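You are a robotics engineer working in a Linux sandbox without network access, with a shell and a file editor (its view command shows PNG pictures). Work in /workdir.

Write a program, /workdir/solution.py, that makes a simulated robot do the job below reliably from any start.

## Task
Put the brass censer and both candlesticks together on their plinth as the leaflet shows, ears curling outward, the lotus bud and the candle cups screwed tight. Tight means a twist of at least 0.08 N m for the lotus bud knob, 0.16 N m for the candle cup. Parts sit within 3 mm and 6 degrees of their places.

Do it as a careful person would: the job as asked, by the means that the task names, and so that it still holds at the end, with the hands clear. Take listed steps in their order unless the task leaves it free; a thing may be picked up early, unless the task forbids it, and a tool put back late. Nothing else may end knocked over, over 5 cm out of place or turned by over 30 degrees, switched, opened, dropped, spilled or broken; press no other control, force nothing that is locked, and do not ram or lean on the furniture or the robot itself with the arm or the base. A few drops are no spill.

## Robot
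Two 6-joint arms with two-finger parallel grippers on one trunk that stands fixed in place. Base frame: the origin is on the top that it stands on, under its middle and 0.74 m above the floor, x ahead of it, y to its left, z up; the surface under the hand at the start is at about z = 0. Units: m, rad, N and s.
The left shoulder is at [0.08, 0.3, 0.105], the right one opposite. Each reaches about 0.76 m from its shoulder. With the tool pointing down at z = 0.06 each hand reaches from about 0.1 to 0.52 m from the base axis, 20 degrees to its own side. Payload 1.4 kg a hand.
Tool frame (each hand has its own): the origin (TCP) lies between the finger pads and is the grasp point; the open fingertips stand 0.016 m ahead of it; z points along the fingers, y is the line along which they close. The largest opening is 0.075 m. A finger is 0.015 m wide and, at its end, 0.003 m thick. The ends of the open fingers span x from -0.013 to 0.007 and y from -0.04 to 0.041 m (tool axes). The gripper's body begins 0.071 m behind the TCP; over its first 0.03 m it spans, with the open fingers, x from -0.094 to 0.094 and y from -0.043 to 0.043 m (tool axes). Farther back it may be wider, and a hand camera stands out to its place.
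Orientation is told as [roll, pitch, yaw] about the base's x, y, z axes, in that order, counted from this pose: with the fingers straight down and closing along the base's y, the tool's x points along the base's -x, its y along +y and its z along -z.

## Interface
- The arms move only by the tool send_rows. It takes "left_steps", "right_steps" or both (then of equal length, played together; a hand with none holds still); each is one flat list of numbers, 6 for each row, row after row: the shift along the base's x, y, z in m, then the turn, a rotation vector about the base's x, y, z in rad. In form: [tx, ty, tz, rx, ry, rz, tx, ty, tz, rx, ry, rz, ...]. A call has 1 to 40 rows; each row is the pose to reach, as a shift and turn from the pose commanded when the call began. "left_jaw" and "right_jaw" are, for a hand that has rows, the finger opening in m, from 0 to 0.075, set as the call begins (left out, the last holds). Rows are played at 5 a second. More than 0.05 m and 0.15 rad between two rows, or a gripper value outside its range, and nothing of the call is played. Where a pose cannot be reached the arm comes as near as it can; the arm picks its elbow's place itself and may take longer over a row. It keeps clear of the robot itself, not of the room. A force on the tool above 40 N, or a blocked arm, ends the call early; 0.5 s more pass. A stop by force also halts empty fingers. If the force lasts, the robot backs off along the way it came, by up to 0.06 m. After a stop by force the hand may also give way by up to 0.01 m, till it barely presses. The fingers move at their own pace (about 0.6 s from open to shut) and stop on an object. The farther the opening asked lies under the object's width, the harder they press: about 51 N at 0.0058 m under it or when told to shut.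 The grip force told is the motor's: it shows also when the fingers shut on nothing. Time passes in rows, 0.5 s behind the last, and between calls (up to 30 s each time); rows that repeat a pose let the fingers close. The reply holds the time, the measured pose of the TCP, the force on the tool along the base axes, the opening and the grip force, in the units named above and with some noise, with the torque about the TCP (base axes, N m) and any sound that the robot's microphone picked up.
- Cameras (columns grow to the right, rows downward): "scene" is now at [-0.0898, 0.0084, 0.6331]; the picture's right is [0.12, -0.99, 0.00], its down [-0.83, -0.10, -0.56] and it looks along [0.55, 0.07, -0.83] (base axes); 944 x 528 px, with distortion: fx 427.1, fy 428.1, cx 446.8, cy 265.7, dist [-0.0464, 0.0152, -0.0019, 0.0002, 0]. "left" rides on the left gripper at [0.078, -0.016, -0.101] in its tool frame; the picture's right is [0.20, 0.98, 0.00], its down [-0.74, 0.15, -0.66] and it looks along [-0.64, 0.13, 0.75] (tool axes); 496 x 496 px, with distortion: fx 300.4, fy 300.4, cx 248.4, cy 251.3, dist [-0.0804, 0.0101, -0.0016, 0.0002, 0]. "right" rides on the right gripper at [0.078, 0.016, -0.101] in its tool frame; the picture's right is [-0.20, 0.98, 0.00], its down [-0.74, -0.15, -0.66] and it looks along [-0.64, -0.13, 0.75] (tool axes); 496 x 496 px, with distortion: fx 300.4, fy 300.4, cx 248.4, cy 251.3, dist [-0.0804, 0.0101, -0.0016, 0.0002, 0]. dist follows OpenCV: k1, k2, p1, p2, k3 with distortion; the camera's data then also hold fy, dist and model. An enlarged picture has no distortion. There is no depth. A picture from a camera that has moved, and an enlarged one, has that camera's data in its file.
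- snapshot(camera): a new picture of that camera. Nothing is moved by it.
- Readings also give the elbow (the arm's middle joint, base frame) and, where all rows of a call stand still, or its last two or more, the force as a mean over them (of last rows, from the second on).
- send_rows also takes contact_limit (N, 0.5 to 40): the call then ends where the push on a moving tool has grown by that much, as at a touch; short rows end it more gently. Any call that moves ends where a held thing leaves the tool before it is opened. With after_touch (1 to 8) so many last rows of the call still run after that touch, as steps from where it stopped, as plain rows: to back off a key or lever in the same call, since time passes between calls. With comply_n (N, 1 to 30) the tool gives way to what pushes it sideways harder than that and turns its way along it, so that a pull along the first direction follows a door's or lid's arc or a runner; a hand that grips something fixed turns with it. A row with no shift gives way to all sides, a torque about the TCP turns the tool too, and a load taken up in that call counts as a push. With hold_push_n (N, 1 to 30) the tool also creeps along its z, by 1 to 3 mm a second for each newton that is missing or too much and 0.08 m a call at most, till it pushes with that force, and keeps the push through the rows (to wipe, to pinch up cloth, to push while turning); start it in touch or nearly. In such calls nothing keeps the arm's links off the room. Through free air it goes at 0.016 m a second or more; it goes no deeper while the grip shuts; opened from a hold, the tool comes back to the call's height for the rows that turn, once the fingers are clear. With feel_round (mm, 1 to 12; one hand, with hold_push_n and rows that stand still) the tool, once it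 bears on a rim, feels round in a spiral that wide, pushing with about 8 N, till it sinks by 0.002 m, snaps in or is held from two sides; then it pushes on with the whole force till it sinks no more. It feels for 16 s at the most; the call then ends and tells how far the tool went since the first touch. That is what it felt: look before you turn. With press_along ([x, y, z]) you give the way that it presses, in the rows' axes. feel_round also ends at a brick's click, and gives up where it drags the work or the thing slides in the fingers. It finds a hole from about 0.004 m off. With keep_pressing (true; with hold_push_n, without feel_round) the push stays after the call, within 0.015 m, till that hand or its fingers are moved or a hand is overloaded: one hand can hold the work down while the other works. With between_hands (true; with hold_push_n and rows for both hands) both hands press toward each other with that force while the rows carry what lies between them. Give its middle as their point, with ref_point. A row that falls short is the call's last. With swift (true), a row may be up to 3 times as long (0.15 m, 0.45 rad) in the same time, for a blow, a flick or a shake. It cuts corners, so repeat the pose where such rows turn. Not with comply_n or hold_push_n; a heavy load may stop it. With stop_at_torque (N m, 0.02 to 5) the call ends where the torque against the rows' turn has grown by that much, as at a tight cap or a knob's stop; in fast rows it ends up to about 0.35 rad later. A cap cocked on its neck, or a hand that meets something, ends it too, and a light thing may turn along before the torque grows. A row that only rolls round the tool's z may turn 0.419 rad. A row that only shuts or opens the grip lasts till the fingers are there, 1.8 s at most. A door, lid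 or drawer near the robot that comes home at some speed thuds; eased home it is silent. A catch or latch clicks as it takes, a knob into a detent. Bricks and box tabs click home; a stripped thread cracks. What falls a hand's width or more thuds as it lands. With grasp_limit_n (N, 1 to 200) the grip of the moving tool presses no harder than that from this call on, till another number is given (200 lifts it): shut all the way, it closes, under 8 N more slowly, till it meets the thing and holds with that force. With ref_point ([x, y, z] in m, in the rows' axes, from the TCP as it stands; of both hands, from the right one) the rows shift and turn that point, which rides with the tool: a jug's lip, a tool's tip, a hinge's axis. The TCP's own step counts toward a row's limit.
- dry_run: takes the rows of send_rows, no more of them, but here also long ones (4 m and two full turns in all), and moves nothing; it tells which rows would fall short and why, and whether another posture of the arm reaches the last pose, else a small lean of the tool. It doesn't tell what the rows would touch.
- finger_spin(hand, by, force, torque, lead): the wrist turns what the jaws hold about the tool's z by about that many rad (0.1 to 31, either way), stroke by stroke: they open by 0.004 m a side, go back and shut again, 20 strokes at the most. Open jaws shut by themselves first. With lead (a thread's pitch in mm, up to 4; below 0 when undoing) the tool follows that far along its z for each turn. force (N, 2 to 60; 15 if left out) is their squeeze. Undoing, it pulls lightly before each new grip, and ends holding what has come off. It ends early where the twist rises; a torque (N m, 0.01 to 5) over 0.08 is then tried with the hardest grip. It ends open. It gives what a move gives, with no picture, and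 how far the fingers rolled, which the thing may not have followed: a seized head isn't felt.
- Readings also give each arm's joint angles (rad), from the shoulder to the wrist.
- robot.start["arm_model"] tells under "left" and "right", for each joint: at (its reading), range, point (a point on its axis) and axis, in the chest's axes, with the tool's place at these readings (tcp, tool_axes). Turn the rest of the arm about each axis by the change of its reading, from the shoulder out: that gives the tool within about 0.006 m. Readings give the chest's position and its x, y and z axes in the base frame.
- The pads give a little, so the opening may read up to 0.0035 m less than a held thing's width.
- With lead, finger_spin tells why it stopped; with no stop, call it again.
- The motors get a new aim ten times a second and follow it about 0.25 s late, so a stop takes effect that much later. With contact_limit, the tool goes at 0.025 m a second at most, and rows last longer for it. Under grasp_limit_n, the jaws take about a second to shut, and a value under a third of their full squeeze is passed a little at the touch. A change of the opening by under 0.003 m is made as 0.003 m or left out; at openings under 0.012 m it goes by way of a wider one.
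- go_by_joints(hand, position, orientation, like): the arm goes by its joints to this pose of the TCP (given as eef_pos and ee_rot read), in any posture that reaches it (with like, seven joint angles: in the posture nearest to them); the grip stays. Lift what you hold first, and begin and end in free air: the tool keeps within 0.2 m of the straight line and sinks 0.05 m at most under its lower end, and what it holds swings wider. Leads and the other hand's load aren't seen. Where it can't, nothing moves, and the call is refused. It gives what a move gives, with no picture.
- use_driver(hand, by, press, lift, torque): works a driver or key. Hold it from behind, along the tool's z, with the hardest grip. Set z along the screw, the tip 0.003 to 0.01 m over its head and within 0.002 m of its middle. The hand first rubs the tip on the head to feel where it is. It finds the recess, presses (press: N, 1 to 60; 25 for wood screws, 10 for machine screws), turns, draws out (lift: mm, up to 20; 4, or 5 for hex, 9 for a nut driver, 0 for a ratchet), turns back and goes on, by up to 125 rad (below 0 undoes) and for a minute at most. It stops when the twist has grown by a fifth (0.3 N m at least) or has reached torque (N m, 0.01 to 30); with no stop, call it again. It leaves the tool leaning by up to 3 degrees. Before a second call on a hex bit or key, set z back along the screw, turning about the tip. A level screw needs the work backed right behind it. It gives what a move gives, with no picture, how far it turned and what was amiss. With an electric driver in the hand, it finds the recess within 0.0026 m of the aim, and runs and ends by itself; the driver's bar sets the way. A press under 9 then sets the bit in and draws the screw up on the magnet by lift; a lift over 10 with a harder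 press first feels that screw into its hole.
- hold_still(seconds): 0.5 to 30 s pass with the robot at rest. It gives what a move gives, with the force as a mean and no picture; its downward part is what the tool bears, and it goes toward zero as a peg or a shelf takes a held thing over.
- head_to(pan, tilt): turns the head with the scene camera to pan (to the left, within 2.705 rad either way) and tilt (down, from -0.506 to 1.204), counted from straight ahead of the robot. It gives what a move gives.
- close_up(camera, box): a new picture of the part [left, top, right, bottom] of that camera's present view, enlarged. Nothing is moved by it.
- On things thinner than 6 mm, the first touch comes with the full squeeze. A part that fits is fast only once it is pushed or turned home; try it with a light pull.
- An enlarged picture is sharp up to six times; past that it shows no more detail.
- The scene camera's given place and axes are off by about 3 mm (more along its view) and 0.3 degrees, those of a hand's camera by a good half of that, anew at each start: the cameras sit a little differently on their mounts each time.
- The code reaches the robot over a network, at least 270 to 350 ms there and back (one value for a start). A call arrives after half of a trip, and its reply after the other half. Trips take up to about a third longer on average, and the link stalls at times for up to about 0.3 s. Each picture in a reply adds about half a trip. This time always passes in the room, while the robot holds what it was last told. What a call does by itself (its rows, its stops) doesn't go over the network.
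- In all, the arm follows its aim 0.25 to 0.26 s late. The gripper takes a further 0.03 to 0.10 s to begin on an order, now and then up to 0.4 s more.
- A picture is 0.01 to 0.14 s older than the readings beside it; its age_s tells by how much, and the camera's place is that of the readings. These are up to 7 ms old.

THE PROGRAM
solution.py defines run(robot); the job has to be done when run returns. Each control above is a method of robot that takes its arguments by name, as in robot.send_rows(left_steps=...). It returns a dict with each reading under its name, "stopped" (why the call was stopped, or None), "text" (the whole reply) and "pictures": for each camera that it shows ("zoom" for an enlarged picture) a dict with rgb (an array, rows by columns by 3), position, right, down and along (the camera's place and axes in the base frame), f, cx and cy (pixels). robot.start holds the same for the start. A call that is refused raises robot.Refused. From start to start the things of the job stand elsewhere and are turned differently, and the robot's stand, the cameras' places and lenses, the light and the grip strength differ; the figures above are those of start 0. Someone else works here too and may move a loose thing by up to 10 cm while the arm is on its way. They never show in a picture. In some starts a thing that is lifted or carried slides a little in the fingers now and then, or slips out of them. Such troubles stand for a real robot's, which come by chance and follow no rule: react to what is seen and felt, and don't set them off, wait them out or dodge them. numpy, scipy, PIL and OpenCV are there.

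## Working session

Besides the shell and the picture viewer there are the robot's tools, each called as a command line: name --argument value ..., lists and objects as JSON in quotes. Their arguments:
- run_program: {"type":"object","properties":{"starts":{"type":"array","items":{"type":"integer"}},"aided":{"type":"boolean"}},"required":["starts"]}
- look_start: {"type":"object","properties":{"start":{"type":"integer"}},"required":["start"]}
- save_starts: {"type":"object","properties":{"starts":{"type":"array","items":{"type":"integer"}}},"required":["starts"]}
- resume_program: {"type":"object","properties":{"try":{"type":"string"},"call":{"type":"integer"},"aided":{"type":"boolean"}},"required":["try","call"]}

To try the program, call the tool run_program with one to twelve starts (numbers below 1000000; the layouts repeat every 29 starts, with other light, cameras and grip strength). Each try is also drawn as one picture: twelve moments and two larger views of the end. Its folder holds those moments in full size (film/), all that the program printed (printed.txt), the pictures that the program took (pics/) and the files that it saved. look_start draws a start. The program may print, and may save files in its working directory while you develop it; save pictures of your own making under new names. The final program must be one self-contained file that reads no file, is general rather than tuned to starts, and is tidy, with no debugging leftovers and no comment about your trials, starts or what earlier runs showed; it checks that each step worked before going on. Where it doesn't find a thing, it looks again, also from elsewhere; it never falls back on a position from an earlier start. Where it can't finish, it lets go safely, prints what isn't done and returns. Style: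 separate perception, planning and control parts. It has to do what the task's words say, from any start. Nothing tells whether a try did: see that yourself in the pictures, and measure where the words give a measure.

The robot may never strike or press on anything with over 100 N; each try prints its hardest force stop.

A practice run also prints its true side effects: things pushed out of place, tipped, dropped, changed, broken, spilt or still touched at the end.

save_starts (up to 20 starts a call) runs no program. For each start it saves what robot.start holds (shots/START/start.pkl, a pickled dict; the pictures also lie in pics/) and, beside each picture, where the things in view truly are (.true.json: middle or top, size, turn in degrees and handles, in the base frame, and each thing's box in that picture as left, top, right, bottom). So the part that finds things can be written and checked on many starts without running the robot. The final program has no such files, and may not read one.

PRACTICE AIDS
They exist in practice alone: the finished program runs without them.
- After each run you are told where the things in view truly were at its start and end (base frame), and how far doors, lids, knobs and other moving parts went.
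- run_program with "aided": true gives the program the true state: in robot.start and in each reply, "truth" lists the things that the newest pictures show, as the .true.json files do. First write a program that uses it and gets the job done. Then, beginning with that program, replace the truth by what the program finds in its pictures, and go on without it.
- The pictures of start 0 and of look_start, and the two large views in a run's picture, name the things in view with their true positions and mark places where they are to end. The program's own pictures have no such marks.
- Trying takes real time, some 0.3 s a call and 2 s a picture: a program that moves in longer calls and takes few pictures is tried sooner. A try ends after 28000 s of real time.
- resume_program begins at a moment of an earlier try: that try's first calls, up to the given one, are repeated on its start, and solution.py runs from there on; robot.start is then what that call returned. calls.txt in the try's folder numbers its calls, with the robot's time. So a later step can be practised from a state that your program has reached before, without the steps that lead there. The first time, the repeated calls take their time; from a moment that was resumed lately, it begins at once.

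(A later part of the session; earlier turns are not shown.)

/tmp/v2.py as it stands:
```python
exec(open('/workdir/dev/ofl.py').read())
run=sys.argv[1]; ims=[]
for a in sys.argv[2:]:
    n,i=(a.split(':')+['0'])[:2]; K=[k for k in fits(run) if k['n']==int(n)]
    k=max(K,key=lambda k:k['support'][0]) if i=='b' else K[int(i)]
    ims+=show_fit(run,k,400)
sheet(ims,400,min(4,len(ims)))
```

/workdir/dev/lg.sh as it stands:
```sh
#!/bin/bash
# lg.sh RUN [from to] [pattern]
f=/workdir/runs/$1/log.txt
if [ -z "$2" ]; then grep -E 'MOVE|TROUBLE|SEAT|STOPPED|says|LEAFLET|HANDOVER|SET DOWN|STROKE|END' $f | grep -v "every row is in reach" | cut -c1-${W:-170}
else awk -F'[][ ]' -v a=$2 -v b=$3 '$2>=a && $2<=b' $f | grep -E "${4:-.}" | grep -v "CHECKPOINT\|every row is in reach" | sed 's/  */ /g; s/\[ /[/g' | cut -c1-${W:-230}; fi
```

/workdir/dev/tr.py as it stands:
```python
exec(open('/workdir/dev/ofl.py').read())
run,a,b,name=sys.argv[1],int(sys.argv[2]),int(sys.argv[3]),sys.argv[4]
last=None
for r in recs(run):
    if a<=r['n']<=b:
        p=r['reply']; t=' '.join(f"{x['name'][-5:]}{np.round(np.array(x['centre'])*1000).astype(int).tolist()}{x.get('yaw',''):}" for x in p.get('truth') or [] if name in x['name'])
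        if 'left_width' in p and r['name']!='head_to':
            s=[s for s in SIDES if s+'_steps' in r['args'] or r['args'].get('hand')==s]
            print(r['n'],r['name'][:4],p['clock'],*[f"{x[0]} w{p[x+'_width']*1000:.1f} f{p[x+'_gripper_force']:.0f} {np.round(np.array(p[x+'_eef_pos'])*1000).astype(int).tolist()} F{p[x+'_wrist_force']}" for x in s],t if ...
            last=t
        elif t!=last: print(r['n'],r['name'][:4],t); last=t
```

```bash
cd /workdir && grep -h tenon runs/025_*/log.txt | cut -c1-80; W=220 dev/lg.sh 025_start13 236 285 | awk '!/grip  bowl/ || !seen[$1]++' | grep -v "scan" | head -40; python3 /tmp/v2.py 025_start13 251:0 260:0; cat src/20_shapes.py | sed -n 55,172p
```

```text
[627 1079s]   tenon [[1.0, 1.0, 0.0], [1.0, 0.95, 0.02]]
[711 1225s]   tenon [[1.0, 1.0, 0.0], [1.0, 0.95, 0.03]]
[489 919s]   tenon [[0.95, 0.9, 0.09], [0.99, 0.9, 0.03]]
[559 1017s]   tenon [[1.0, 1.0, 0.0], [1.0, 0.96, 0.04]]
[494 902s]   tenon [[0.0, 0.0, 0.0], [1.0, 0.98, 0.02]]
[534 971s]   tenon [[0.0, 0.0, 0.0], [1.0, 0.99, 0.01]]
[547 1015s]   tenon [[1.0, 0.17, 0.81], [1.0, 0.54, 0.44]]
[552 1026s]   tenon [[1.0, 0.38, 0.61], [1.0, 0.63, 0.35]]
[663 1225s]   tenon [[1.0, 1.0, 0.0], [0.99, 0.9, 0.07]]
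[869 1666s]   tenon [[1.0, 0.98, 0.02], [1.0, 0.98, 0.01]]
[906 1724s]   tenon [[1.0, 0.93, 0.02], [0.87, 0.9, 0.02]]
[529 953s]   tenon [[0.63, 1.0, 0.0], [1.0, 0.84, 0.15]]
[568 1020s]   tenon [[1.0, 0.96, 0.03], [1.0, 0.99, 0.01]]
[483 867s]   tenon [[1.0, 1.0, 0.0], [1.0, 0.95, 0.05]]
[539 942s]   tenon [[0.96, 0.97, 0.02], [1.0, 1.0, 0.0]]
[508 908s]   tenon [[0.68, 0.9, 0.06], [1.0, 0.91, 0.08]]
[545 968s]   tenon [[0.0, 0.0, 0.0], [0.49, 0.98, 0.01]]
[498 890s]   tenon [[1.0, 0.91, 0.09], [1.0, 0.95, 0.05]]
[542 955s]   tenon [[1.0, 1.0, 0.0], [1.0, 0.69, 0.3]]
[497 900s]   tenon [[0.66, 1.0, 0.0], [1.0, 0.92, 0.08]]
[540 966s]   tenon [[1.0, 0.97, 0.03], [1.0, 0.97, 0.03]]
[237 382s] at grasp [-0.1 -0.2 0.2 -0.1 0.1 -0. ]
[238 384s] shut 0.0554 57.2
[239 386s] lifted [-0.4 -0.5 -0.5 -0. 0.3 -0.2] 0.0554
[241 386s] grip bowl [-0.2 0.3 0.9 0.2 0.2 -0.6] 0.70 118:0.70,164:0.70 ERR[0.5 0.1 -0.2] cam[0. 0.1 0. ]
[241 386s] grip bowl [1. 1. 6.6 0.8 -1. -0.2] 0.70 120:0.70,162:0.71 ERR[0.8 0.4 -0.5] cam[-0. 0. 0.]
[241 386s] grip bowl [-0.3 0.2 1.1 0.1 0.3 -0.6] 0.70 117:0.71,162:0.70 ERR[0.4 0. -0. ] cam[-0. 0.1 0. ]
[241 386s] grip bowl [0.5 -1. 0.6 -1. 0.5 -0.4] 0.36 130:0.47,187:0.29 ERR[1.3 -0.5 -12.5] cam[-0.5 -0.1 -0.1]
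[241 386s] grip bowl [-2.8 -1.3 -4.2 -1.2 3.1 -1.2] 0.70 109:0.72,155:0.69 ERR[-0.3 -0.6 0.6] cam[0.1 -0.2 -0.1]
[241 386s] grip bowl [-1.3 -2.4 -6. -1.4 0.6 -0.1] 0.52 109:0.62,152:0.45 ERR[-0.4 -1.6 4.9] cam[-0.8 -0.4 -0.4]
[241 386s] grip bowl [0.4 -0.7 -1.1 0.6 -1.3 -0.5] 0.31 108:0.39,137:0.25 ERR[0. -1.1 15.8] cam[-0.1 -0.5 -0.2]
[241 386s] grip bowl [0.6 -0.4 0.7 0.5 -1.3 0.1] 0.28 105:0.40,124:0.18 ERR[0.3 -0.8 23.6] cam[-0.1 -0.4 -0.2]
[241 386s] grip bowl [-0.6 -0.5 1. 0.1 -0.4 -0.1] 0.24 100:0.33,119:0.17 ERR[-0.4 -0.6 29.9] cam[0.1 0. 0.1]
[241 386s] grip bowl [-5.1 -2. -1.1 -1.4 2.8 0.9] 0.67 126:0.70,154:0.65 ERR[2.3 1.6 -1.4] cam[-0.1 0.2 0.1]
[241 386s] grip bowl [-1.2 -0.3 3.6 0.1 -0.5 0.4] 0.65 126:0.71,159:0.60 ERR[4.1 2.4 -3. ] cam[-0.3 0.3 -0. ]
[241 386s] grip bowl [-2.4 0.6 7.8 0.3 1.5 1.3] 0.62 129:0.69,154:0.56 ERR[4.2 3. -4.6] cam[0.6 0. 0.2]
[241 386s] grip bowl [4.1 2.7 2. 0.8 -1.9 -1.8] 0.67 105:0.67,154:0.67 ERR[-1.6 -0.8 1.5] cam[-0.2 0.3 0.2]
[241 386s] grip bowl [2.9 0.1 -1.4 0.4 -2.1 0.3] 0.36 120:0.45,181:0.29 ERR[-3. -3. -8.] cam[0.2 -0.1 0.2]
[241 386s] grip bowl [1. 0.5 -1. 0.1 -0.6 0.1] 0.30 132:0.36,189:0.26 ERR[-3.9 -2.5 -13.7] cam[-0.1 0.4 0.2]
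[241 386s] grip bowl [-5.7 -3.3 -6.6 -2. 4.1 -0.2] 0.55 127:0.60,150:0.51 ERR[8.4 4. -4.2] cam[0.2 -0.1 0. ]
[241 386s] grip bowl [-4.9 -3. -2. -1.8 2.2 0.1] 0.56 131:0.67,151:0.47 ERR[8. 4.2 -6. ] cam[-0.3 0.2 -0. ]
[241 386s] grip bowl [-1.8 0.1 -1.5 -0.3 0.8 -0.2] 0.56 137:0.68,165:0.46 ERR[10.2 6.4 -11.9] cam[-0.2 0.7 0.1]
[241 386s] grip bowl [2.5 2.5 4.8 0.9 -1.2 -0.2] 0.35 93:0.50,146:0.25 ERR[-8.8 -4.4 5.9] cam[0.1 0.7 0.3]
[241 386s] grip bowl [-2.7 -1.4 1.2 -0.7 1.4 0.6] 0.28 114:0.36,177:0.23 ERR[-12.5 -7.1 -4.3] cam[-0.7 -0.1 -0.4]
[241 386s] grip bowl [-0.1 0.2 0.6 0. 0.4 0.7] 0.28 120:0.37,183:0.22 ERR[-10.5 -5.9 -10.7] cam[0.3 0.4 0.3]
[241 386s] grip bowl [0. -0.7 0.7 -0.2 -0. -0.2] 0.29 117:0.34,133:0.25 ERR[18. 9.1 6.1] cam[0.2 -0.2 0. ]
[241 386s] grip bowl [-1.7 -1.4 -0.3 -0.7 1.4 -0.5] 0.29 129:0.32,142:0.26 ERR[17. 8.7 -0.4] cam[0.1 -0.1 0. ]
[241 386s] grip bowl [-0.8 -0.4 0.1 -0.1 0.7 -0.4] 0.33 130:0.38,149:0.29 ERR[17.5 9.4 -6.3] cam[-0.1 0. 0. ]
[241 386s] grip bowl [-0.5 -0.9 0.7 -0.3 -0.1 -0.1] 0.29 99:0.41,156:0.22 ERR[-17.7 -10.7 5.1] cam[-0. -0.1 -0. ]
[241 386s] grip bowl [1.1 1.5 3.1 0.8 -0.1 0.1] 0.29 99:0.39,155:0.22 ERR[-16.2 -8.8 1.7] cam[0.2 0.3 0.1]
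[241 386s] grip bowl [0.2 0.4 0.8 0.1 -0.7 -0.5] 0.24 106:0.31,169:0.19 ERR[-17.3 -9.8 -6.5] cam[0.1 0.3 0.3]
[244 394s] blob scene [0.338 0.024 0.02 ] 0.016 None
[246 394s] blob left [0.42 0.058 0.02 ] 0.019 None
[247 398s] watch right [-0.13 -0.07 0.08]
[251 404s] grip bowl [-1.4 -0.4 -2.5 0.2 0.3 -0.2] 0.56 141:0.48,110:0.62,127:0.60 ERR[0.6 0.2 0.4] | stack [0.1 0.6 -0. 0. -0. 0.3] 0.84 53:0.76,33:0.88,113:0.86 cam[-0.5 -0.4 -0.8] cam[-0.4 -0.8 0.6]
[251 404s] grip bowl [-1.1 -0.8 3.4 0.1 0. -0.6] 0.56 141:0.50,110:0.62,127:0.59 ERR[0.7 -0.2 0.2] | stack [0.1 0.5 -0. 0. -0. 0.4] 0.84 53:0.76,32:0.88,114:0.86 cam[-0.7 -0. -0.3] cam[-0.3 -0.8 0.5]
[251 404s] grip bowl [-1.1 -0.6 -2.6 0.2 -0. -0.6] 0.57 142:0.50,108:0.62,128:0.61 ERR[0.7 -0. 0.3] | stack [0.1 0.5 -0. 0. -0. 0.4] 0.84 53:0.76,32:0.89,113:0.86 cam[-0.7 0.1 -0.4] cam[-0.4 -0.9 0.6]
[251 404s] grip bowl [0.9 -2.4 5.3 -2.1 -0.5 0.3] 0.46 139:0.51,112:0.43,125:0.43 ERR[2.3 -0.3 -3.8] | stack [0.5 1.4 -0. 0. -0. 0.2] 0.84 52:0.76,29:0.88,114:0.86 cam[0.1 0.4 0.4] cam[-0.6 -0.3 0.5]
[251 404s] grip bowl [-2.5 -1.1 -5.2 -0.1 1. -0.7] 0.43 145:0.50,108:0.43,129:0.34 ERR[0. -0.2 3.6] | stack [-0.1 0.5 0. 0. -0. 0.4] 0.83 57:0.76,38:0.83,114:0.86 cam[-0.5 -0.6 -0.4] cam[-0.3 -0.7 0.4]
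[251 404s] grip bowl [-0.4 -0.1 -0.1 -0.6 -0.6 -1. ] 0.26 149:0.29,108:0.22,127:0.25 ERR[1. 1. 14.8] | stack [0.1 0.5 -0. -0. -0. 0.4] 0.76 69:0.66,49:0.68,113:0.85 cam[-0.6 0.1 0.1] cam[-0.4 -0.6 0.4]
[251 404s] grip bowl [-1.4 -0.5 0.3 -1.6 0.1 -0.6] 0.25 152:0.26,111:0.25,128:0.23 ERR[0.5 1.3 21.1] | stack [0.1 0.6 -0. -0. -0. 0.4] 0.72 75:0.60,55:0.61,113:0.86 cam[-0.6 0.1 0.1] cam[-0.3 -0.6 0.3]

    period is the turn about z after which it looks the same; 0 if it is round.
    """

    def __init__(self, name, pieces, period=0.0, mass=0.0, holds=(), gap=6 * MM):
        self.name, self.pieces, self.period, self.mass, self.holds, self.gap = name, pieces, period, mass, holds, gap
        self.corners = np.concatenate([piece.corners for piece in pieces])
        self.low, self.high = self.corners.min(0), self.corners.max(0)
        self.middle = (self.low + self.high) / 2
        self.radius = norm(self.corners - self.middle).max()
        self.box = np.array(list(itertools.product(*zip(self.low, self.high))))
        self.look = pieces[0].look

    def centre(self):
        """About where its weight acts."""
        return np.average([piece.corners.mean(0) for piece in self.pieces], 0,
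                          [ConvexHull(piece.corners).volume for piece in self.pieces])

    def rests(self):
        """The different poses in which it can lie on a level top, its centre over the origin."""
        arms = self.corners - self.centre
        rocking = rotation_of([0.02, 0.03, 0.01]) @ np.array(list(itertools.product((-1, 1), repeat=3))).T * 1.5 * DEG
        downs = []
        for down in sorted(ConvexHull(self.corners).equations[:, :3], key=lambda normal: normal[2]):
            twins = down * [[1, 1, 1], [-1, -1, 1] if self.period == np.pi else [1, 1, 1]]
            known = any(abs(other[2] - down[2]) < 0.1 if self.period == 0 else (twins @ other).max() > 0.95
                        for other in downs)
            if not known and (arms @ unit(down + rocking.T).T).max(0).min() > (arms @ down).max() - 0.01 * MM:
                downs.append(down)
        return [make_pose(Rotation.align_vectors([-UP], [down])[0].as_matrix(), UP * (arms @ down).max())
                @ shift(*-self.centre) for down in downs]

    def turned(self, rest, step):
        """A rest turned about the vertical in steps, through all the ways in which it looks different."""
        span = self.period if abs(rest[2, 2]) > 0.999 else 2 * np.pi
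        return turn(2, np.arange(0, max(span - 1e-6, 1e-6), step)) @ rest

    def field(self):
        """Distances to the shape on a grid around it: first corner, cell size, values."""
        cell = max(1.25 * MM, (np.prod(self.high - self.low + 0.03) / 3e5) ** (1 / 3))
        corner = self.low - 0.015
        filled = np.zeros(np.ceil((self.high + 0.015 - corner) / cell).astype(int) + 1, bool)
        for piece in self.pieces:
            spans = tuple(slice(int(a), int(b) + 2) for a, b in
                          zip((piece.corners.min(0) - corner) / cell, (piece.corners.max(0) - corner) / cell))
            points = np.moveaxis(np.mgrid[spans], 0, -1) * cell + corner
            filled[spans] |= piece.distance(points) < 0.4 * cell
        return corner, cell, (distance_transform_edt(~filled) * cell).astype(np.float32)

    def distance(self, points):
        """How far points in the shape's frame are from it."""
        if len(self.pieces) <= 2 and not self.pieces[0].round:
            return np.min([piece.distance(points) for piece in self.pieces], 0)
        corner, cell, values = self.field
        place = (points - corner) / cell
        within = np.clip(place, 0, np.array(values.shape) - 1)
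        index = (within + 0.5).astype(int)
        return np.hypot(values[index[..., 0], index[..., 1], index[..., 2]], norm(place - within) * cell)

    def clusters(self):
        """The surface as groups of points: (middle, radius, points) for each."""
        groups = [piece.skin(self.gap) for piece in self.pieces]
        if self.holds:
            groups = [np.concatenate(groups)]
        return [(g.mean(0), norm(g - g.mean(0)).max(), g) for g in groups]

    def grasps(self):
        """Tool poses in the shape's frame, by hold, lean and azimuth; NaN where a hold has none."""
        return np.array([hold.tool_poses() for hold in self.holds])


LEANS = np.arange(-127.5, 136, 7.5) * DEG
AZIMUTHS = np.arange(24) * 15 * DEG
FINGER_END = 15.5 * MM
WIDE_OPEN = 75 * MM


class Hold:
    """A place to grip a shape, in mm.

    point lies midway between the two pads, which are width apart. The fingers' ends
    reach depth below it. every is the turn (degrees) between the azimuths that fit.
    At a slanted hold the pads turn the part a little as they shut.
    """

    def __init__(self, point, width, depth, every=15, cost=0.0, slanted=False):
        self.point, self.width, self.depth = np.array(point) * MM, width * MM, depth * MM
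        self.fits = (np.round(AZIMUTHS / DEG) - 90 * slanted) % every == 0
        self.opening = min(WIDE_OPEN, self.width + 18 * MM)
        self.cost, self.slanted = cost, slanted

    def tool_pose(self, lean, azimuth):
        """The tool in the shape's frame, leaning from the shape's axis toward azimuth."""
        pad = shift((self.depth - 6 * MM) * np.sin(lean), 0,
                    max(self.depth * np.cos(lean), min(self.depth, 7 * MM)) - FINGER_END)
        return shift(*self.point) @ turn(2, azimuth) @ turn(1, -lean) @ FINGERS_DOWN @ pad

    def tool_poses(self):
        poses = np.array([self.tool_pose(lean, AZIMUTHS) for lean in LEANS])
        poses[:, ~self.fits] = np.nan
        return poses


def bar(rungs, thickness):
    """A flat curved bar from rungs across it, each (x, z, x, z) in mm."""
    return sum((plate(np.reshape([a, b], (4, 2)), thickness) for a, b in zip(rungs, rungs[1:])), [])


def disc(x, z, radius, thickness):
    angles = np.arange(24) * np.pi / 12
    return plate(np.c_[x + radius * np.cos(angles), z + radius * np.sin(angles)], thickness)
```

View /tmp/m.png

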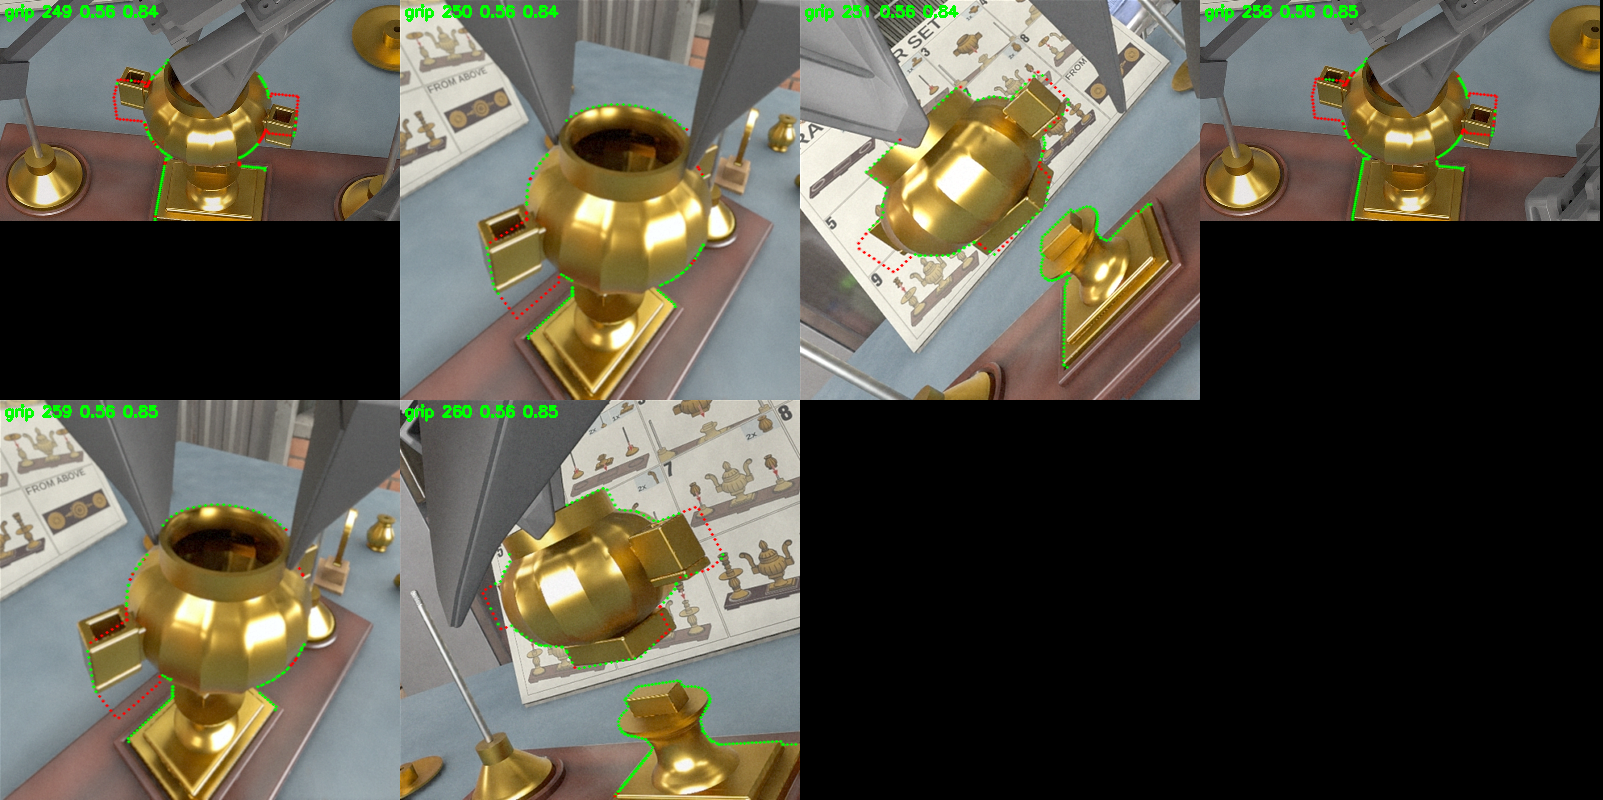

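```bash
cd /workdir && W=200 dev/lg.sh 025_start13 0 310 "bowl|TROUBLE|miss|depth|home" | awk '!/grip bowl/ || !seen[$1]++' | grep -v "scan" | head -40; python3 dev/tr.py 025_start13 225 300 bowl | grep bowl
```

```text
[68 118s] blob scene [0.227 0.28 0.02 ] 0.067 ('censer bowl', array([0.2182, 0.2706, 0.0003]), 0.71, 0)
[143 235s] miss [-0.2 -0.7 2.9 -0.3 0. -0.2] 0.0429
[144 238s] home [-1.4 -0.9 0.2 -0.1 0.3 0. ] [-2.9, 0.2, 3.1]
[147 238s] depth [1.5 0.3 0.3] 0.3
[180 289s] miss [0.1 0.3 3.4 0. -0. 0.3] 0.0054
[181 292s] home [-0.4 0.4 1. -0.1 0.2 -0.2] [0.6, 1.4, 4.7]
[184 292s] depth [0.4 0.6 0.2] 0.2
[217 351s] miss [0.4 0.7 3.4 0.3 -0.3 -0.1] 0.0051
[218 354s] home [-0.8 -0.2 0.6 0.1 0.1 -0.3] [0.1, -0.5, 2.7]
[221 354s] depth [0.9 0.7 0.4] 0.4
[227 361s] MOVE censer bowl [0.218 0.27 0. ] left 0 23 1.2 (True, array([0.299, -0.054, 0.066]))
[234 378s] locate bowl [-0.1 -0.2 0.1 0. 0. -0.3] 0.71 140:0.75,189:0.68 ERR[-0. -0.7 -0.4] cam[0.1 -0.4 -0.6]
[241 386s] grip bowl [-0.2 0.3 0.9 0.2 0.2 -0.6] 0.70 118:0.70,164:0.70 ERR[0.5 0.1 -0.2] cam[0. 0.1 0. ]
[251 404s] grip bowl [-1.4 -0.4 -2.5 0.2 0.3 -0.2] 0.56 141:0.48,110:0.62,127:0.60 ERR[0.6 0.2 0.4] | stack [0.1 0.6 -0. 0. -0. 0.3] 0.84 53:0.76,33:0.88,113:0.86 cam[-0.5 -0.4 -0.8] cam[-0.4 -0.8 0.6
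[251 404s] TROUBLE the censer bowl cannot be made out in the hand
[260 425s] grip bowl [-1.6 0.4 -2.4 0.8 0.7 0.3] 0.56 144:0.49,111:0.60,118:0.62 ERR[-0.3 0.7 -0.1] | stack [0.1 0.3 -0. 0. -0. 0.2] 0.85 54:0.83,35:0.87,138:0.86 cam[-0.4 -0.5 -0.7] cam[-0.4 -0.1 0.8
[260 425s] TROUBLE the censer bowl cannot be made out in the hand
[280 457s] grip bowl [-1.3 -0.7 -2.5 -0.2 0.5 -0.1] 0.60 122:0.60,106:0.62,129:0.60 ERR[0.4 -0.1 0.1] | stack [-0. 0.6 -0. 0. -0. 0.3] 0.85 49:0.81,36:0.85,126:0.86 cam[-0.2 -0.3 -0.6] cam[-1. 0. 0.9]
[286 468s] grip bowl [-0.6 -1. -2.3 -0.7 0.3 -0.2] 0.59 103:0.54,108:0.64,121:0.59 ERR[1.2 0.1 -0.5] | stack [0. 0.3 0. -0. -0. 0.2] 0.85 30:0.87,22:0.83,108:0.85 cam[0.2 0. -0.5] cam[-0.2 0. 0.2]
[286 468s] miss [0.7 -0.6 1.5 -0.4 -0.5 -0.4] 0.0551
[290 474s] grip bowl [-1.1 -0.4 -1.6 -0.4 0.4 -0.3] 0.59 106:0.55,110:0.65,121:0.57 ERR[0.3 0.3 -0.2] | stack [-0.1 0.3 -0. -0. -0. 0.1] 0.85 31:0.88,21:0.83,107:0.85 cam[-0.1 0.2 0. ] cam[0. -0.1 0.2
[290 474s] miss [-0.3 0.6 4.8 0. -0.1 -0.1] 0.0551
[291 482s] home [-0.6 0.1 7.6 -0.8 -0.4 0.2] [1.7, -2.9, 6.6]
[294 482s] grip bowl [-0.6 -0.4 -1.8 -0.3 0.1 0. ] 0.59 104:0.52,110:0.68,115:0.55 ERR[0.9 0.4 -0.5] | stack [0.1 -0.2 -0. -0. -0. -0.1] 0.85 27:0.87,19:0.85,101:0.85 cam[-0.2 -0. -0.1] cam[0.1 0. 0.1
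[294 482s] depth [0.7 7.5 0.9] 0.9
[300 493s] inspect bowl [-0.1 -0.2 0.2 -0.3 0.3 0.1] 0.81 105:0.81,109:0.81,124:0.82 ERR[-0.1 0.4 0.2] | stack [0.6 0.3 -0.1 -0. -0. -0.3] 0.84 23:0.83,91:0.85 cam[-0.2 0.1 0.2] cam[-0.1 -0.4 0. ]
[300 493s] inspect bowl [-0.3 -0.3 0.3 -0.3 0.4 0. ] 0.82 104:0.81,108:0.82,118:0.83 ERR[-0.2 0.3 0.3] | stack [0.6 0.3 -0.1 -0. -0. -0.3] 0.84 23:0.83,91:0.84 cam[-0.3 0.1 0.2] cam[-0.1 -0.4 0.1]
[300 493s] SEAT censer bowl [0.9 0.2 0.9] 0.4
225 clos  bowl[218, 271, 38]-8.0
238 send 384.2 l w55.4 f57 [212, 267, 82] F[0.3, -1.4, 2.0]  bowl[218, 271, 38]-9.0
239 send 386.3 l w55.4 f58 [212, 266, 118] F[-0.6, 1.4, -7.5]  bowl[217, 270, 73]-9.0
242 send 393.5 l w55.1 f55 [248, 68, 224] F[-0.2, 1.7, -7.1]  bowl[251, 66, 176]-102.0
247 send 398.2 l w55.1 f55 [293, -48, 185] F[-0.7, 2.4, -7.8]  bowl[296, -51, 136]-115.0
252 send 415.4 r w24.3 f0 [152, -626, 269] F[1.0, 2.3, -2.2]  bowl[296, -52, 136]-115.0
256 send 418.7 l w55.1 f55 [294, -49, 186] F[-0.5, 1.4, -4.8]  bowl[296, -52, 137]-116.0
257 send 424.7 r w24.3 f0 [103, -81, 192] F[1.7, 0.1, -0.8]  bowl[297, -52, 137]-116.0
281 send 465.6 l w55.1 f55 [294, -50, 166] F[2.0, -2.1, -3.5]  bowl[298, -53, 117]-116.0
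282 send 466.9 l w55.1 f55 [293, -51, 165] F[2.9, -2.8, -3.5]  bowl[297, -53, 115]-116.0
283 send 468.1 l w55.1 f55 [296, -49, 164] F[1.4, -1.5, -4.8]  bowl[298, -53, 115]-116.0
287 send 474.4 l w55.1 f55 [296, -48, 167] F[1.8, -0.8, -5.2]  bowl[298, -52, 118]-115.0
291 send 481.6 l w55.1 f55 [295, -49, 158] F[1.7, -2.9, 6.6]  bowl[298, -53, 111]-115.0
296 send 491.5 l w74.0 f0 [295, -49, 159] F[-0.3, -0.2, 0.6]  bowl[299, -53, 103]-103.0
```

```bash
cd /workdir && W=160 dev/lg.sh 025_start19 55 520 "blob|lookout|TROUBLE|LEAFLET|MOVE" | grep -v "blob.*0\.[0-9]* ('[^c]" | head -70
```

```text
[68 117s] blob scene [0.227 0.201 0.02 ] 0.061 ('censer bowl', array([0.2176, 0.1948, -0.0001]), 0.72, 0)
[70 117s] blob scene [0.097 -0.166 0.02 ] 0.05 None
[72 117s] blob scene [0.335 -0.499 0.02 ] 0.038 ('censer lid', array([0.3429, -0.5065, 0.0002]), 0.78, 0)
[73 117s] blob scene [0.548 0.122 0.02 ] 0.032 ('candlestick foot', array([0.5581, 0.1243, -0.0003]), 0.83, 0)
[74 117s] blob scene [0.378 -0.216 0.02 ] 0.032 ('candlestick foot', array([0.3895, -0.2227, -0. ]), 0.85, 0)
[76 117s] blob scene [0.482 -0.438 0.02 ] 0.028 ('candle cup', array([0.4829, -0.4366, 0.0002]), 0.84, 0)
[77 117s] blob scene [0.185 -0.428 0.02 ] 0.031 None
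[78 117s] blob scene [0.329 -0.413 0.02 ] 0.041 ('censer ear', array([0.3016, -0.3761, 0.0053]), 0.84, 3)
[79 117s] blob scene [0.283 -0.423 0.02 ] 0.043 ('censer ear', array([0.2568, -0.3841, 0.0053]), 0.83, 3)
[80 117s] blob scene [0.347 0.184 0.02 ] 0.023 ('candle cup', array([0.3468, 0.1809, 0.0001]), 0.75, 0)
[86 134s] blob scene [0.096 -0.164 0.02 ] 0.046 None
[86 134s] lookout right 76.7 of 228.4 [0.25 -0.61 0.03]
[90 144s] blob scene [0.116 -0.183 0.02 ] 0.039 None
[94 144s] lookout left 73.4 of 136.5 [0.3 0.64 0.03]
[100 163s] lookout right 18.7 of 52.7 [0.12 -0.19 0.03]
[106 178s] blob scene [0.096 -0.166 0.02 ] 0.044 None
[108 178s] blob right [0.096 -0.174 0.02 ] 0.06 None
[108 178s] lookout left 13.3 of 33.3 [0.21 0.6 0.03]
[113 196s] lookout right 3.4 of 12.0 [0.27 -0.32 0.03]
[119 211s] blob scene [0.097 -0.164 0.02 ] 0.049 None
[120 211s] lookout right 2.4 of 8.8 [0.26 -0.65 0.03]
[123 218s] blob scene [0.096 -0.166 0.02 ] 0.049 None
[124 218s] lookout left 3.4 of 5.4 [0.18 0.52 0.03]
[130 234s] lookout left 0.4 of 2.1 [0.32 0.79 0.03]
[133 239s] lookout right 1.1 of 1.6 [0.13 -0.41 0.03]
[139 252s] blob scene [0.096 -0.164 0.02 ] 0.056 None
[140 252s] lookout left 0.1 of 0.4 [0.05 0.23 0.03]
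[145 263s] lookout left 0.1 of 0.3 [0.3 0.64 0.03]
[149 271s] lookout right 0.1 of 0.3 [0.28 -0.32 0.03]
[155 284s] blob scene [0.097 -0.164 0.02 ] 0.048 None
[156 284s] lookout right 0.1 of 0.1 [0.35 -0.5 0.03]
[159 289s] blob scene [0.097 -0.164 0.02 ] 0.048 None
[160 289s] lookout left 0.1 of 0.1 [0.37 0.61 0.03]
[171 306s] LEAFLET [(array([0.622, -0.141, 0. ]), -1, array([-0.09 , -0.222, 0. ]), array([0.17 , 0.226, 0.285]))] MISSING ['censer stand']
[179 316s] blob scene [0.096 -0.165 0.02 ] 0.05 None
[184 323s] blob scene [0.096 -0.165 0.02 ] 0.046 None
[185 323s] lookout right 79.7 of 219.0 [0.2 -0.66 0.03]
[189 331s] blob scene [0.125 -0.192 0.02 ] 0.037 None
[190 331s] lookout left 71.8 of 133.4 [0.27 0.63 0.03]
[197 349s] blob left [0.271 -0.376 0.02 ] 0.018 None
[197 349s] lookout right 13.5 of 30.3 [0.27 -0.4 0.03]
[203 369s] blob scene [0.095 -0.165 0.02 ] 0.052 None
[204 369s] lookout right 5.0 of 17.2 [0.1 -0.45 0.03]
[208 378s] blob scene [0.095 -0.165 0.02 ] 0.052 None
[209 378s] lookout left 3.8 of 12.3 [0.27 0.24 0.03]
[215 392s] lookout right 2.7 of 8.3 [0.32 -0.59 0.03]
[221 404s] lookout right 0.7 of 5.7 [0.22 -0.58 0.03]
[224 410s] lookout left 2.4 of 5.0 [0.45 0.7 0.03]
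[230 424s] lookout left 0.7 of 2.7 [0.27 0.8 0.03]
[233 433s] lookout left 1.1 of 1.9 [0.13 0.38 0.03]
[237 440s] lookout right 0.2 of 0.7 [0.1 -0.71 0.03]
[243 454s] lookout right 0.2 of 0.5 [0.15 -0.53 0.03]
[247 462s] blob scene [0.095 -0.165 0.02 ] 0.053 None
[248 462s] lookout left 0.1 of 0.3 [0.43 0.58 0.03]
[254 479s] lookout left 0.1 of 0.2 [0.16 0.53 0.03]
[258 485s] TROUBLE no censer stand is to be seen
[263 493s] blob scene [0.097 -0.166 0.02 ] 0.049 None
[268 499s] blob scene [0.096 -0.164 0.02 ] 0.046 None
[269 499s] lookout right 72.4 of 217.9 [0.26 -0.63 0.03]
[273 512s] blob scene [0.12 -0.186 0.02 ] 0.038 None
[274 512s] lookout left 71.2 of 119.4 [0.27 0.64 0.03]
[280 535s] lookout left 4.7 of 13.1 [0.28 0.21 0.03]
[284 544s] blob scene [0.097 -0.166 0.02 ] 0.055 None
[285 544s] lookout right 3.1 of 7.7 [0.25 -0.69 0.03]
[291 559s] lookout left 2.3 of 4.0 [0.33 0.67 0.03]
[297 571s] lookout left 0.7 of 1.6 [0.18 0.61 0.03]
[301 581s] lookout right 0.2 of 0.7 [0.38 -0.6 0.03]
[307 596s] lookout right 0.2 of 0.6 [0.37 -0.6 0.03]
[310 600s] lookout right 0.2 of 0.4 [0. -0.16 0.03]
[314 607s] blob scene [0.096 -0.165 0.02 ] 0.04 None
```

```bash
cd /workdir && wc -l src/*.py dev/*.py && cat src/40_find.py
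```

```text
   125 src/00_head.py
   145 src/10_arm.py
   172 src/20_shapes.py
    64 src/21_parts.py
    57 src/22_hand.py
   165 src/23_scene.py
   293 src/30_view.py
   259 src/35_fit.py
   205 src/40_find.py
   153 src/50_plan.py
   230 src/55_grasp.py
   217 src/56_planner.py
   307 src/60_drive.py
   354 src/70_look.py
   306 src/75_hands.py
   123 src/80_job.py
    14 dev/an.py
    53 dev/an2.py
    68 dev/ba.py
    29 dev/cal_test.py
    22 dev/carve.py
    18 dev/carve_show.py
    98 dev/e1.py
     6 dev/ed.py
     1 dev/few.py
    24 dev/fit_test.py
    48 dev/kin.py
    63 dev/lib.py
    10 dev/mont.py
    25 dev/off.py
    85 dev/ofl.py
    37 dev/plan_ck.py
    46 dev/plan_test.py
    31 dev/r1.py
    69 dev/rec.py
    45 dev/refine.py
    23 dev/s1.py
    34 dev/s2.py
    40 dev/s3.py
    33 dev/selfc.py
    12 dev/servo.py
    10 dev/slides.py
    15 dev/sv.py
    25 dev/t1.py
    17 dev/t2.py
    22 dev/t3.py
    33 dev/t4.py
     8 dev/t5.py
    29 dev/tour.py
    11 dev/tr.py
  4279 total
# =============================================================================
# Perception: finding things
# =============================================================================

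SURE, LIKELY = 0.7, 0.5
TABLE_AREA = (-0.06, 0.72), (-0.88, 0.88)
EAR_IN_BLOCK = shift(z=5 * MM) @ turn(1, 3 * DEG)


def table_coloured(rgb):
    return rgb[..., 2] - rgb[..., 0] > 0.03 * (rgb[..., 2] + rgb[..., 0])


def grown(mask, pixels):
    return cv2.dilate(mask.astype(np.uint8), cv2.getStructuringElement(cv2.MORPH_ELLIPSE, (2 * pixels + 1,) * 2))


def find_plinth(view, arms):
    """The best place for the plinth's dark red top in a wide view; None if none is good."""
    step, half = 4 * MM, 52
    grid = level_grid((-0.1, 0.7), (-0.7, 0.7), step, PLINTH_TOP)
    colours = view.colours_at(grid)
    red, green, blue = np.moveaxis(colours, -1, 0)
    evidence = ((red - green > 0.03 * (red + green)) & (red - green > 1.3 * (green - blue))) * 1.0 - table_coloured(colours)
    evidence *= cv2.remap(silhouette(view, arms), view.pixels(grid).astype(np.float32), None, cv2.INTER_NEAREST) == 0
    offsets, best = level_grid((-half * step, (half + 0.5) * step), (-half * step, (half + 0.5) * step), step, 0), None
    for yaw in np.arange(0, 180, 2) * DEG:
        outside = (abs(apply(turn(2, -yaw), offsets)) - PLINTH.high)[..., :2].max(-1)
        top, border = outside < 0, (outside > 0) & (outside < 0.025)
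        score = cv2.filter2D(evidence, -1, top / top.sum() - border / border.sum(), borderType=cv2.BORDER_CONSTANT)
        if score.max() > (best[0] if best else 0.8):
            best = score.max(), standing(*grid.reshape(-1, 3)[score.argmax(), :2], 0, yaw)
    return best and Body(PLINTH, best[1], spread(5, 5, 1.5, 0.15, 0.15, 2))


def find_leaflet(landmarks, rng):
    """The leaflet's leaning board as an obstacle, from the landmarks in its print; None if they show none."""
    points = landmarks[(abs(landmarks - [0.58, 0, 0.17]) < [0.27, 0.8, 0.13]).all(1)]
    if len(points) < 30:
        return None
    corners = points[rng.integers(0, len(points), (200, 3))]
    normals = np.cross(corners[:, 1] - corners[:, 0], corners[:, 2] - corners[:, 0])
    near = (abs(((points[:, None] - corners[:, 0]) * unit(normals)).sum(-1)) < 4 * MM) & (norm(normals) > 1e-3)
    points = points[near[:, near.sum(0).argmax()]]
    if len(points) < 25:
        return None
    normal = np.linalg.svd(points - points.mean(0), full_matrices=False)[2][2]
    frame = standing(*points.mean(0)[:2], 0, np.arctan(normal[1] / normal[0]))
    local = apply(inverse(frame), points) / MM
    slope, foot = np.polyfit(local[:, 2], local[:, 0], 1)
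    left, right = np.percentile(local[:, 1], [1, 99])
    span = min(left - 30, right - 400), max(right + 30, left + 400)
    side = [(foot - 6, 0), (foot + 285 * slope - 6, 285), (foot + 285 * slope + 40, 285), (foot + 285 * slope + 90, 0)]
    return Body(Shape("leaflet", [Piece(np.array([(x, y, z) for x, z in side for y in span]) * MM, "paper", None)]), frame)


def brass_blobs(view, known):
    """Patches of brass on the table that no known body explains, as (place, radius), largest first."""
    wooden = [body for body in known if body.shape.look == "wood"]
    explained = silhouette(view, [body for body in known if body not in wooden])
    brass = (tint(view.smooth, "brass") > 0.8) & (grown(explained, 2 if view.camera == "scene" else 7) == 0)
    count, labels, boxes, _ = cv2.connectedComponentsWithStats(grown(brass, 2))
    table = table_coloured(view.smooth) | (silhouette(view, wooden) > 0)
    blobs = []
    for label in np.flatnonzero(boxes[1:, 4] > 40) + 1:
        left, top, width, height, _ = boxes[label]
        window = np.s_[max(top - 8, 0):top + height + 8, max(left - 8, 0):left + width + 8]
        own = labels[window] == label
        place = view.on_level([left + width / 2, top + height / 2], 0.02)[0]
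        scale = view.scale_at(place)
        area, radius = (brass[window] & own).sum() / scale ** 2, max(width, height) / 2 / scale
        on_table = all(low < value < high for value, (low, high) in zip(place, TABLE_AREA))
        if on_table and area > 1.1e-4 and radius < 0.15 and table[window][(grown(own, 6) > 0) & ~own].mean() > 0.15:
            blobs.append((area, place, radius))
    return [blob[1:] for blob in sorted(blobs, key=lambda blob: -blob[0])]


def well_seen(view, points, blockers):
    """Which points a wide view shows with room for a part around them."""
    pixels, mask = view.pixels(points), past_fingers(view)
    seen = view.inside(pixels, 30) & ((norm(points - view.eye) < 0.45) | (view.camera == "scene"))
    for corner in itertools.product((-25, 25), repeat=2):
        seen[seen] = mask[tuple((pixels[seen] + corner).astype(int).T[::-1])] > 0
    seen[seen] = ~hidden(view.eye, points[seen], blockers, 8 * MM)
    return seen


def usual_rests(shape):
    """How a part stands at the start: upright, but the bud lies and the ears are in their block."""
    if shape is KNOB:
        return [rest for rest in shape.rests if abs(rest[2, 2]) < 0.5]
    return [EAR_IN_BLOCK if shape is EAR else np.eye(4)]


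def grip_guesses(grip, tool):
    """A gripped part as it may sit in the hand: as before, and then ever farther slid and swung."""
    shape, pinch = grip.part.shape, tool @ shift(z=FINGER_END / 2)
    give = 4.0 if grip.hold.slanted else 1.2

    def guess(pose, doubt, sinking):
        carry = lever(pinch, pose[:3, 3])
        body = Body(shape, pose, carry @ doubt @ carry.T + spread(0, 0, sinking, 0, 0, 0))
        body.hand = grip.side
        return body

    pose = tool @ grip.pose
    if grip.anchor is None:
        yield guess(pose, spread(0.9, 0.5, 0.9, give, 1.5, give), 0.8)
    else:
        yield guess(tool @ grip.anchor, spread(0.5, 0.4, 0.5, 0.8, 1.2, 0.8), 0.6)
    farthest = min(apply(pose, shape.corners)[:, 2].max() - pinch[2, 3] + 0.012, 0.05)
    drops = np.arange(0, max(farthest, 0.007), 0.006)
    ways = [(drop, 1, 0) for drop in sorted(np.r_[drops, np.arange(-0.03, 0, 0.006)], key=lambda drop: abs(drop - 0.004))]
    ways += [(0, axis, 7 * sign) for axis in (0, 2) for sign in (-1, 1) if give > 2]
    for drop, axis, swing in ways + [(drop, 1, swing) for swing in (-9, 9, -20, 20, -33, 33) for drop in drops[:3]]:
        yield guess(shift(z=-drop) @ pinch @ turn(axis, swing * DEG) @ inverse(pinch) @ pose,
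                    spread(2, 0.6, 2, give, 4, give), 2.5)


def post_under(ear):
    """The piece of the ear block that an ear stands in; none if it lies."""
    upright = ear.shape is EAR and lean_of(ear.pose) < 15 * DEG
    return [Body(EAR_POST, standing(*ear.pose[:2, 3], 0, yaw_of(ear.pose)))] * int(upright)


def likely_bodies(view, place, radius, guesses, known):
    """Slides each guess, a (shape, rest), over a blob. Returns the bodies that match best, in order."""
    scale = 750
    patch = view.patch(view.pixels(place), int((2 * radius + 0.03) * scale), scale / view.scale_at(place))
    level = np.clip((tint(patch.rgb, "brass") - 0.35) / 0.55, 0, 1)
    unseen = (silhouette(patch, [body for body in known if body.shape.look != "wood"]) > 0) | ~patch.rgb.any(2)
    level[unseen] = 0.4
    spot = np.array(np.mgrid[:len(level), :len(level)]) - len(level) / 2
    blob = max((level * ~unseen)[np.hypot(*spot) < 1.2 * radius * scale].sum(), 1)
    matches = []
    for shape, rest in guesses:
        height, ranked = apply(rest, shape.centre)[2], []
        start = view.on_level(view.pixels(place), height)[0]
        for pose in shape.turned(rest, 15 * DEG):
            body = Body(shape, shift(*(start - apply(pose, shape.centre))[:2]) @ pose)
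            hulls = [hull for hull, piece in zip(hulls_of(patch, body), shape.pieces) if piece.look == "brass"]
            mask = paint(np.zeros(level.shape, np.uint8), hulls)
            left, top, width, tall = cv2.boundingRect(grown(mask, 5))
            mask = mask[top:top + tall, left:left + width].astype(np.float32)
            if not 0 < mask.sum() < 4 * blob:
                continue
            rim = mask - cv2.GaussianBlur(mask, (0, 0), 2.0)
            fill = cv2.matchTemplate(level, mask, cv2.TM_CCORR) / mask.sum()
            score = cv2.matchTemplate(level, rim, cv2.TM_CCORR) / (rim * mask).sum() * fill
            score += 0.3 * fill * min(mask.sum() / blob, 1)
            rows, columns = np.mgrid[:len(score), :len(score[0])]
            score[np.hypot(columns - left, rows - top) > (radius + 0.01) * scale] = 0
            _, best, _, corner = cv2.minMaxLoc(score)
            moved = patch.on_level(patch.pixels(start) + corner - [left, top], height)[0]
            ranked.append((best, Body(shape, shift(*(moved - start)) @ body.pose)))
        matches += sorted(ranked, key=lambda match: -match[0])[:2]
    matches.sort(key=lambda match: -match[0])
    return [body for score, body in matches[:6] if score > max(0.3, 0.7 * matches[0][0])]


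def brass_shown(view, bodies, others):
    """For each body: how much of it shows beside all else, how much of that is brass, and how much bare table or wood."""
    masks = [paint(np.zeros(view.size[::-1], np.uint8),
                   [hull for hull, piece in zip(hulls_of(view, body), body.shape.pieces) if piece.look == "brass"])
             for body in bodies]
    alone = sum(masks, silhouette(view, [other for other in others if other.shape.look != "wood"])) == 1
    shares = []
    for body, mask in zip(bodies, masks):
        colours = view.rgb[alone & (mask > 0)]
        shown = len(colours) / max(mask.sum(), 1) * view.inside(view.pixels(body.box)).mean()
        brass = tint(colours, "brass") > 0.5
        bare = table_coloured(colours.astype(float)) | (~brass & (tint(colours, "wood") > 0.8))
        shares.append((shown, brass.sum() / max(len(colours), 1), bare.sum() / max(len(colours), 1)))
    return shares


def identify(view, place, radius, guesses, known):
    """The part that best explains a blob in an enlarged view; None if none does."""
    bodies = likely_bodies(view, place, radius, guesses, known)
    for body in bodies:
        tilt = 0.3 if lean_of(body.pose) < DEG else 2 if post_under(body) else 8
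        body.doubt = spread(4, 4, 1.5, tilt, tilt, 10)
        others = known + post_under(body)
        fit_bodies([body], [view], others, 3 * MM)
        body.support *= min(1.0, brass_shown(view, [body], others)[0][1] / 0.75, body.shown / 0.55)
    return max((body for body in bodies if body.support > SURE), key=lambda body: body.evidence, default=None)


def merged(bodies, frame):
    """Several bodies as one, with its origin in frame."""
    pieces = [Piece(apply(inverse(frame) @ body.pose, piece.corners), piece.look, piece.give, piece.round)
              for body in bodies for piece in body.shape.pieces]
    return Body(Shape("stack", pieces), frame)


def table_plane(points, spreads):
    """The change of frame that lays measured points of the table top on z = 0."""
    rows, weights = np.c_[points[:, :2], np.ones(len(points))], 1 / spreads ** 2
    for _ in range(5):
        normal = rows.T @ (rows * weights[:, None]) + np.diag(np.array([0.4 * DEG, 0.4 * DEG, 5 * MM]) ** -2)
        plane = np.linalg.solve(normal, rows.T @ (weights * points[:, 2]))
        weights = 1 / (spreads ** 2 + (rows @ plane - points[:, 2]) ** 2)
    return nudge(np.eye(4), np.array([0, 0, -plane[2], -plane[1], plane[0], 0]))
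```

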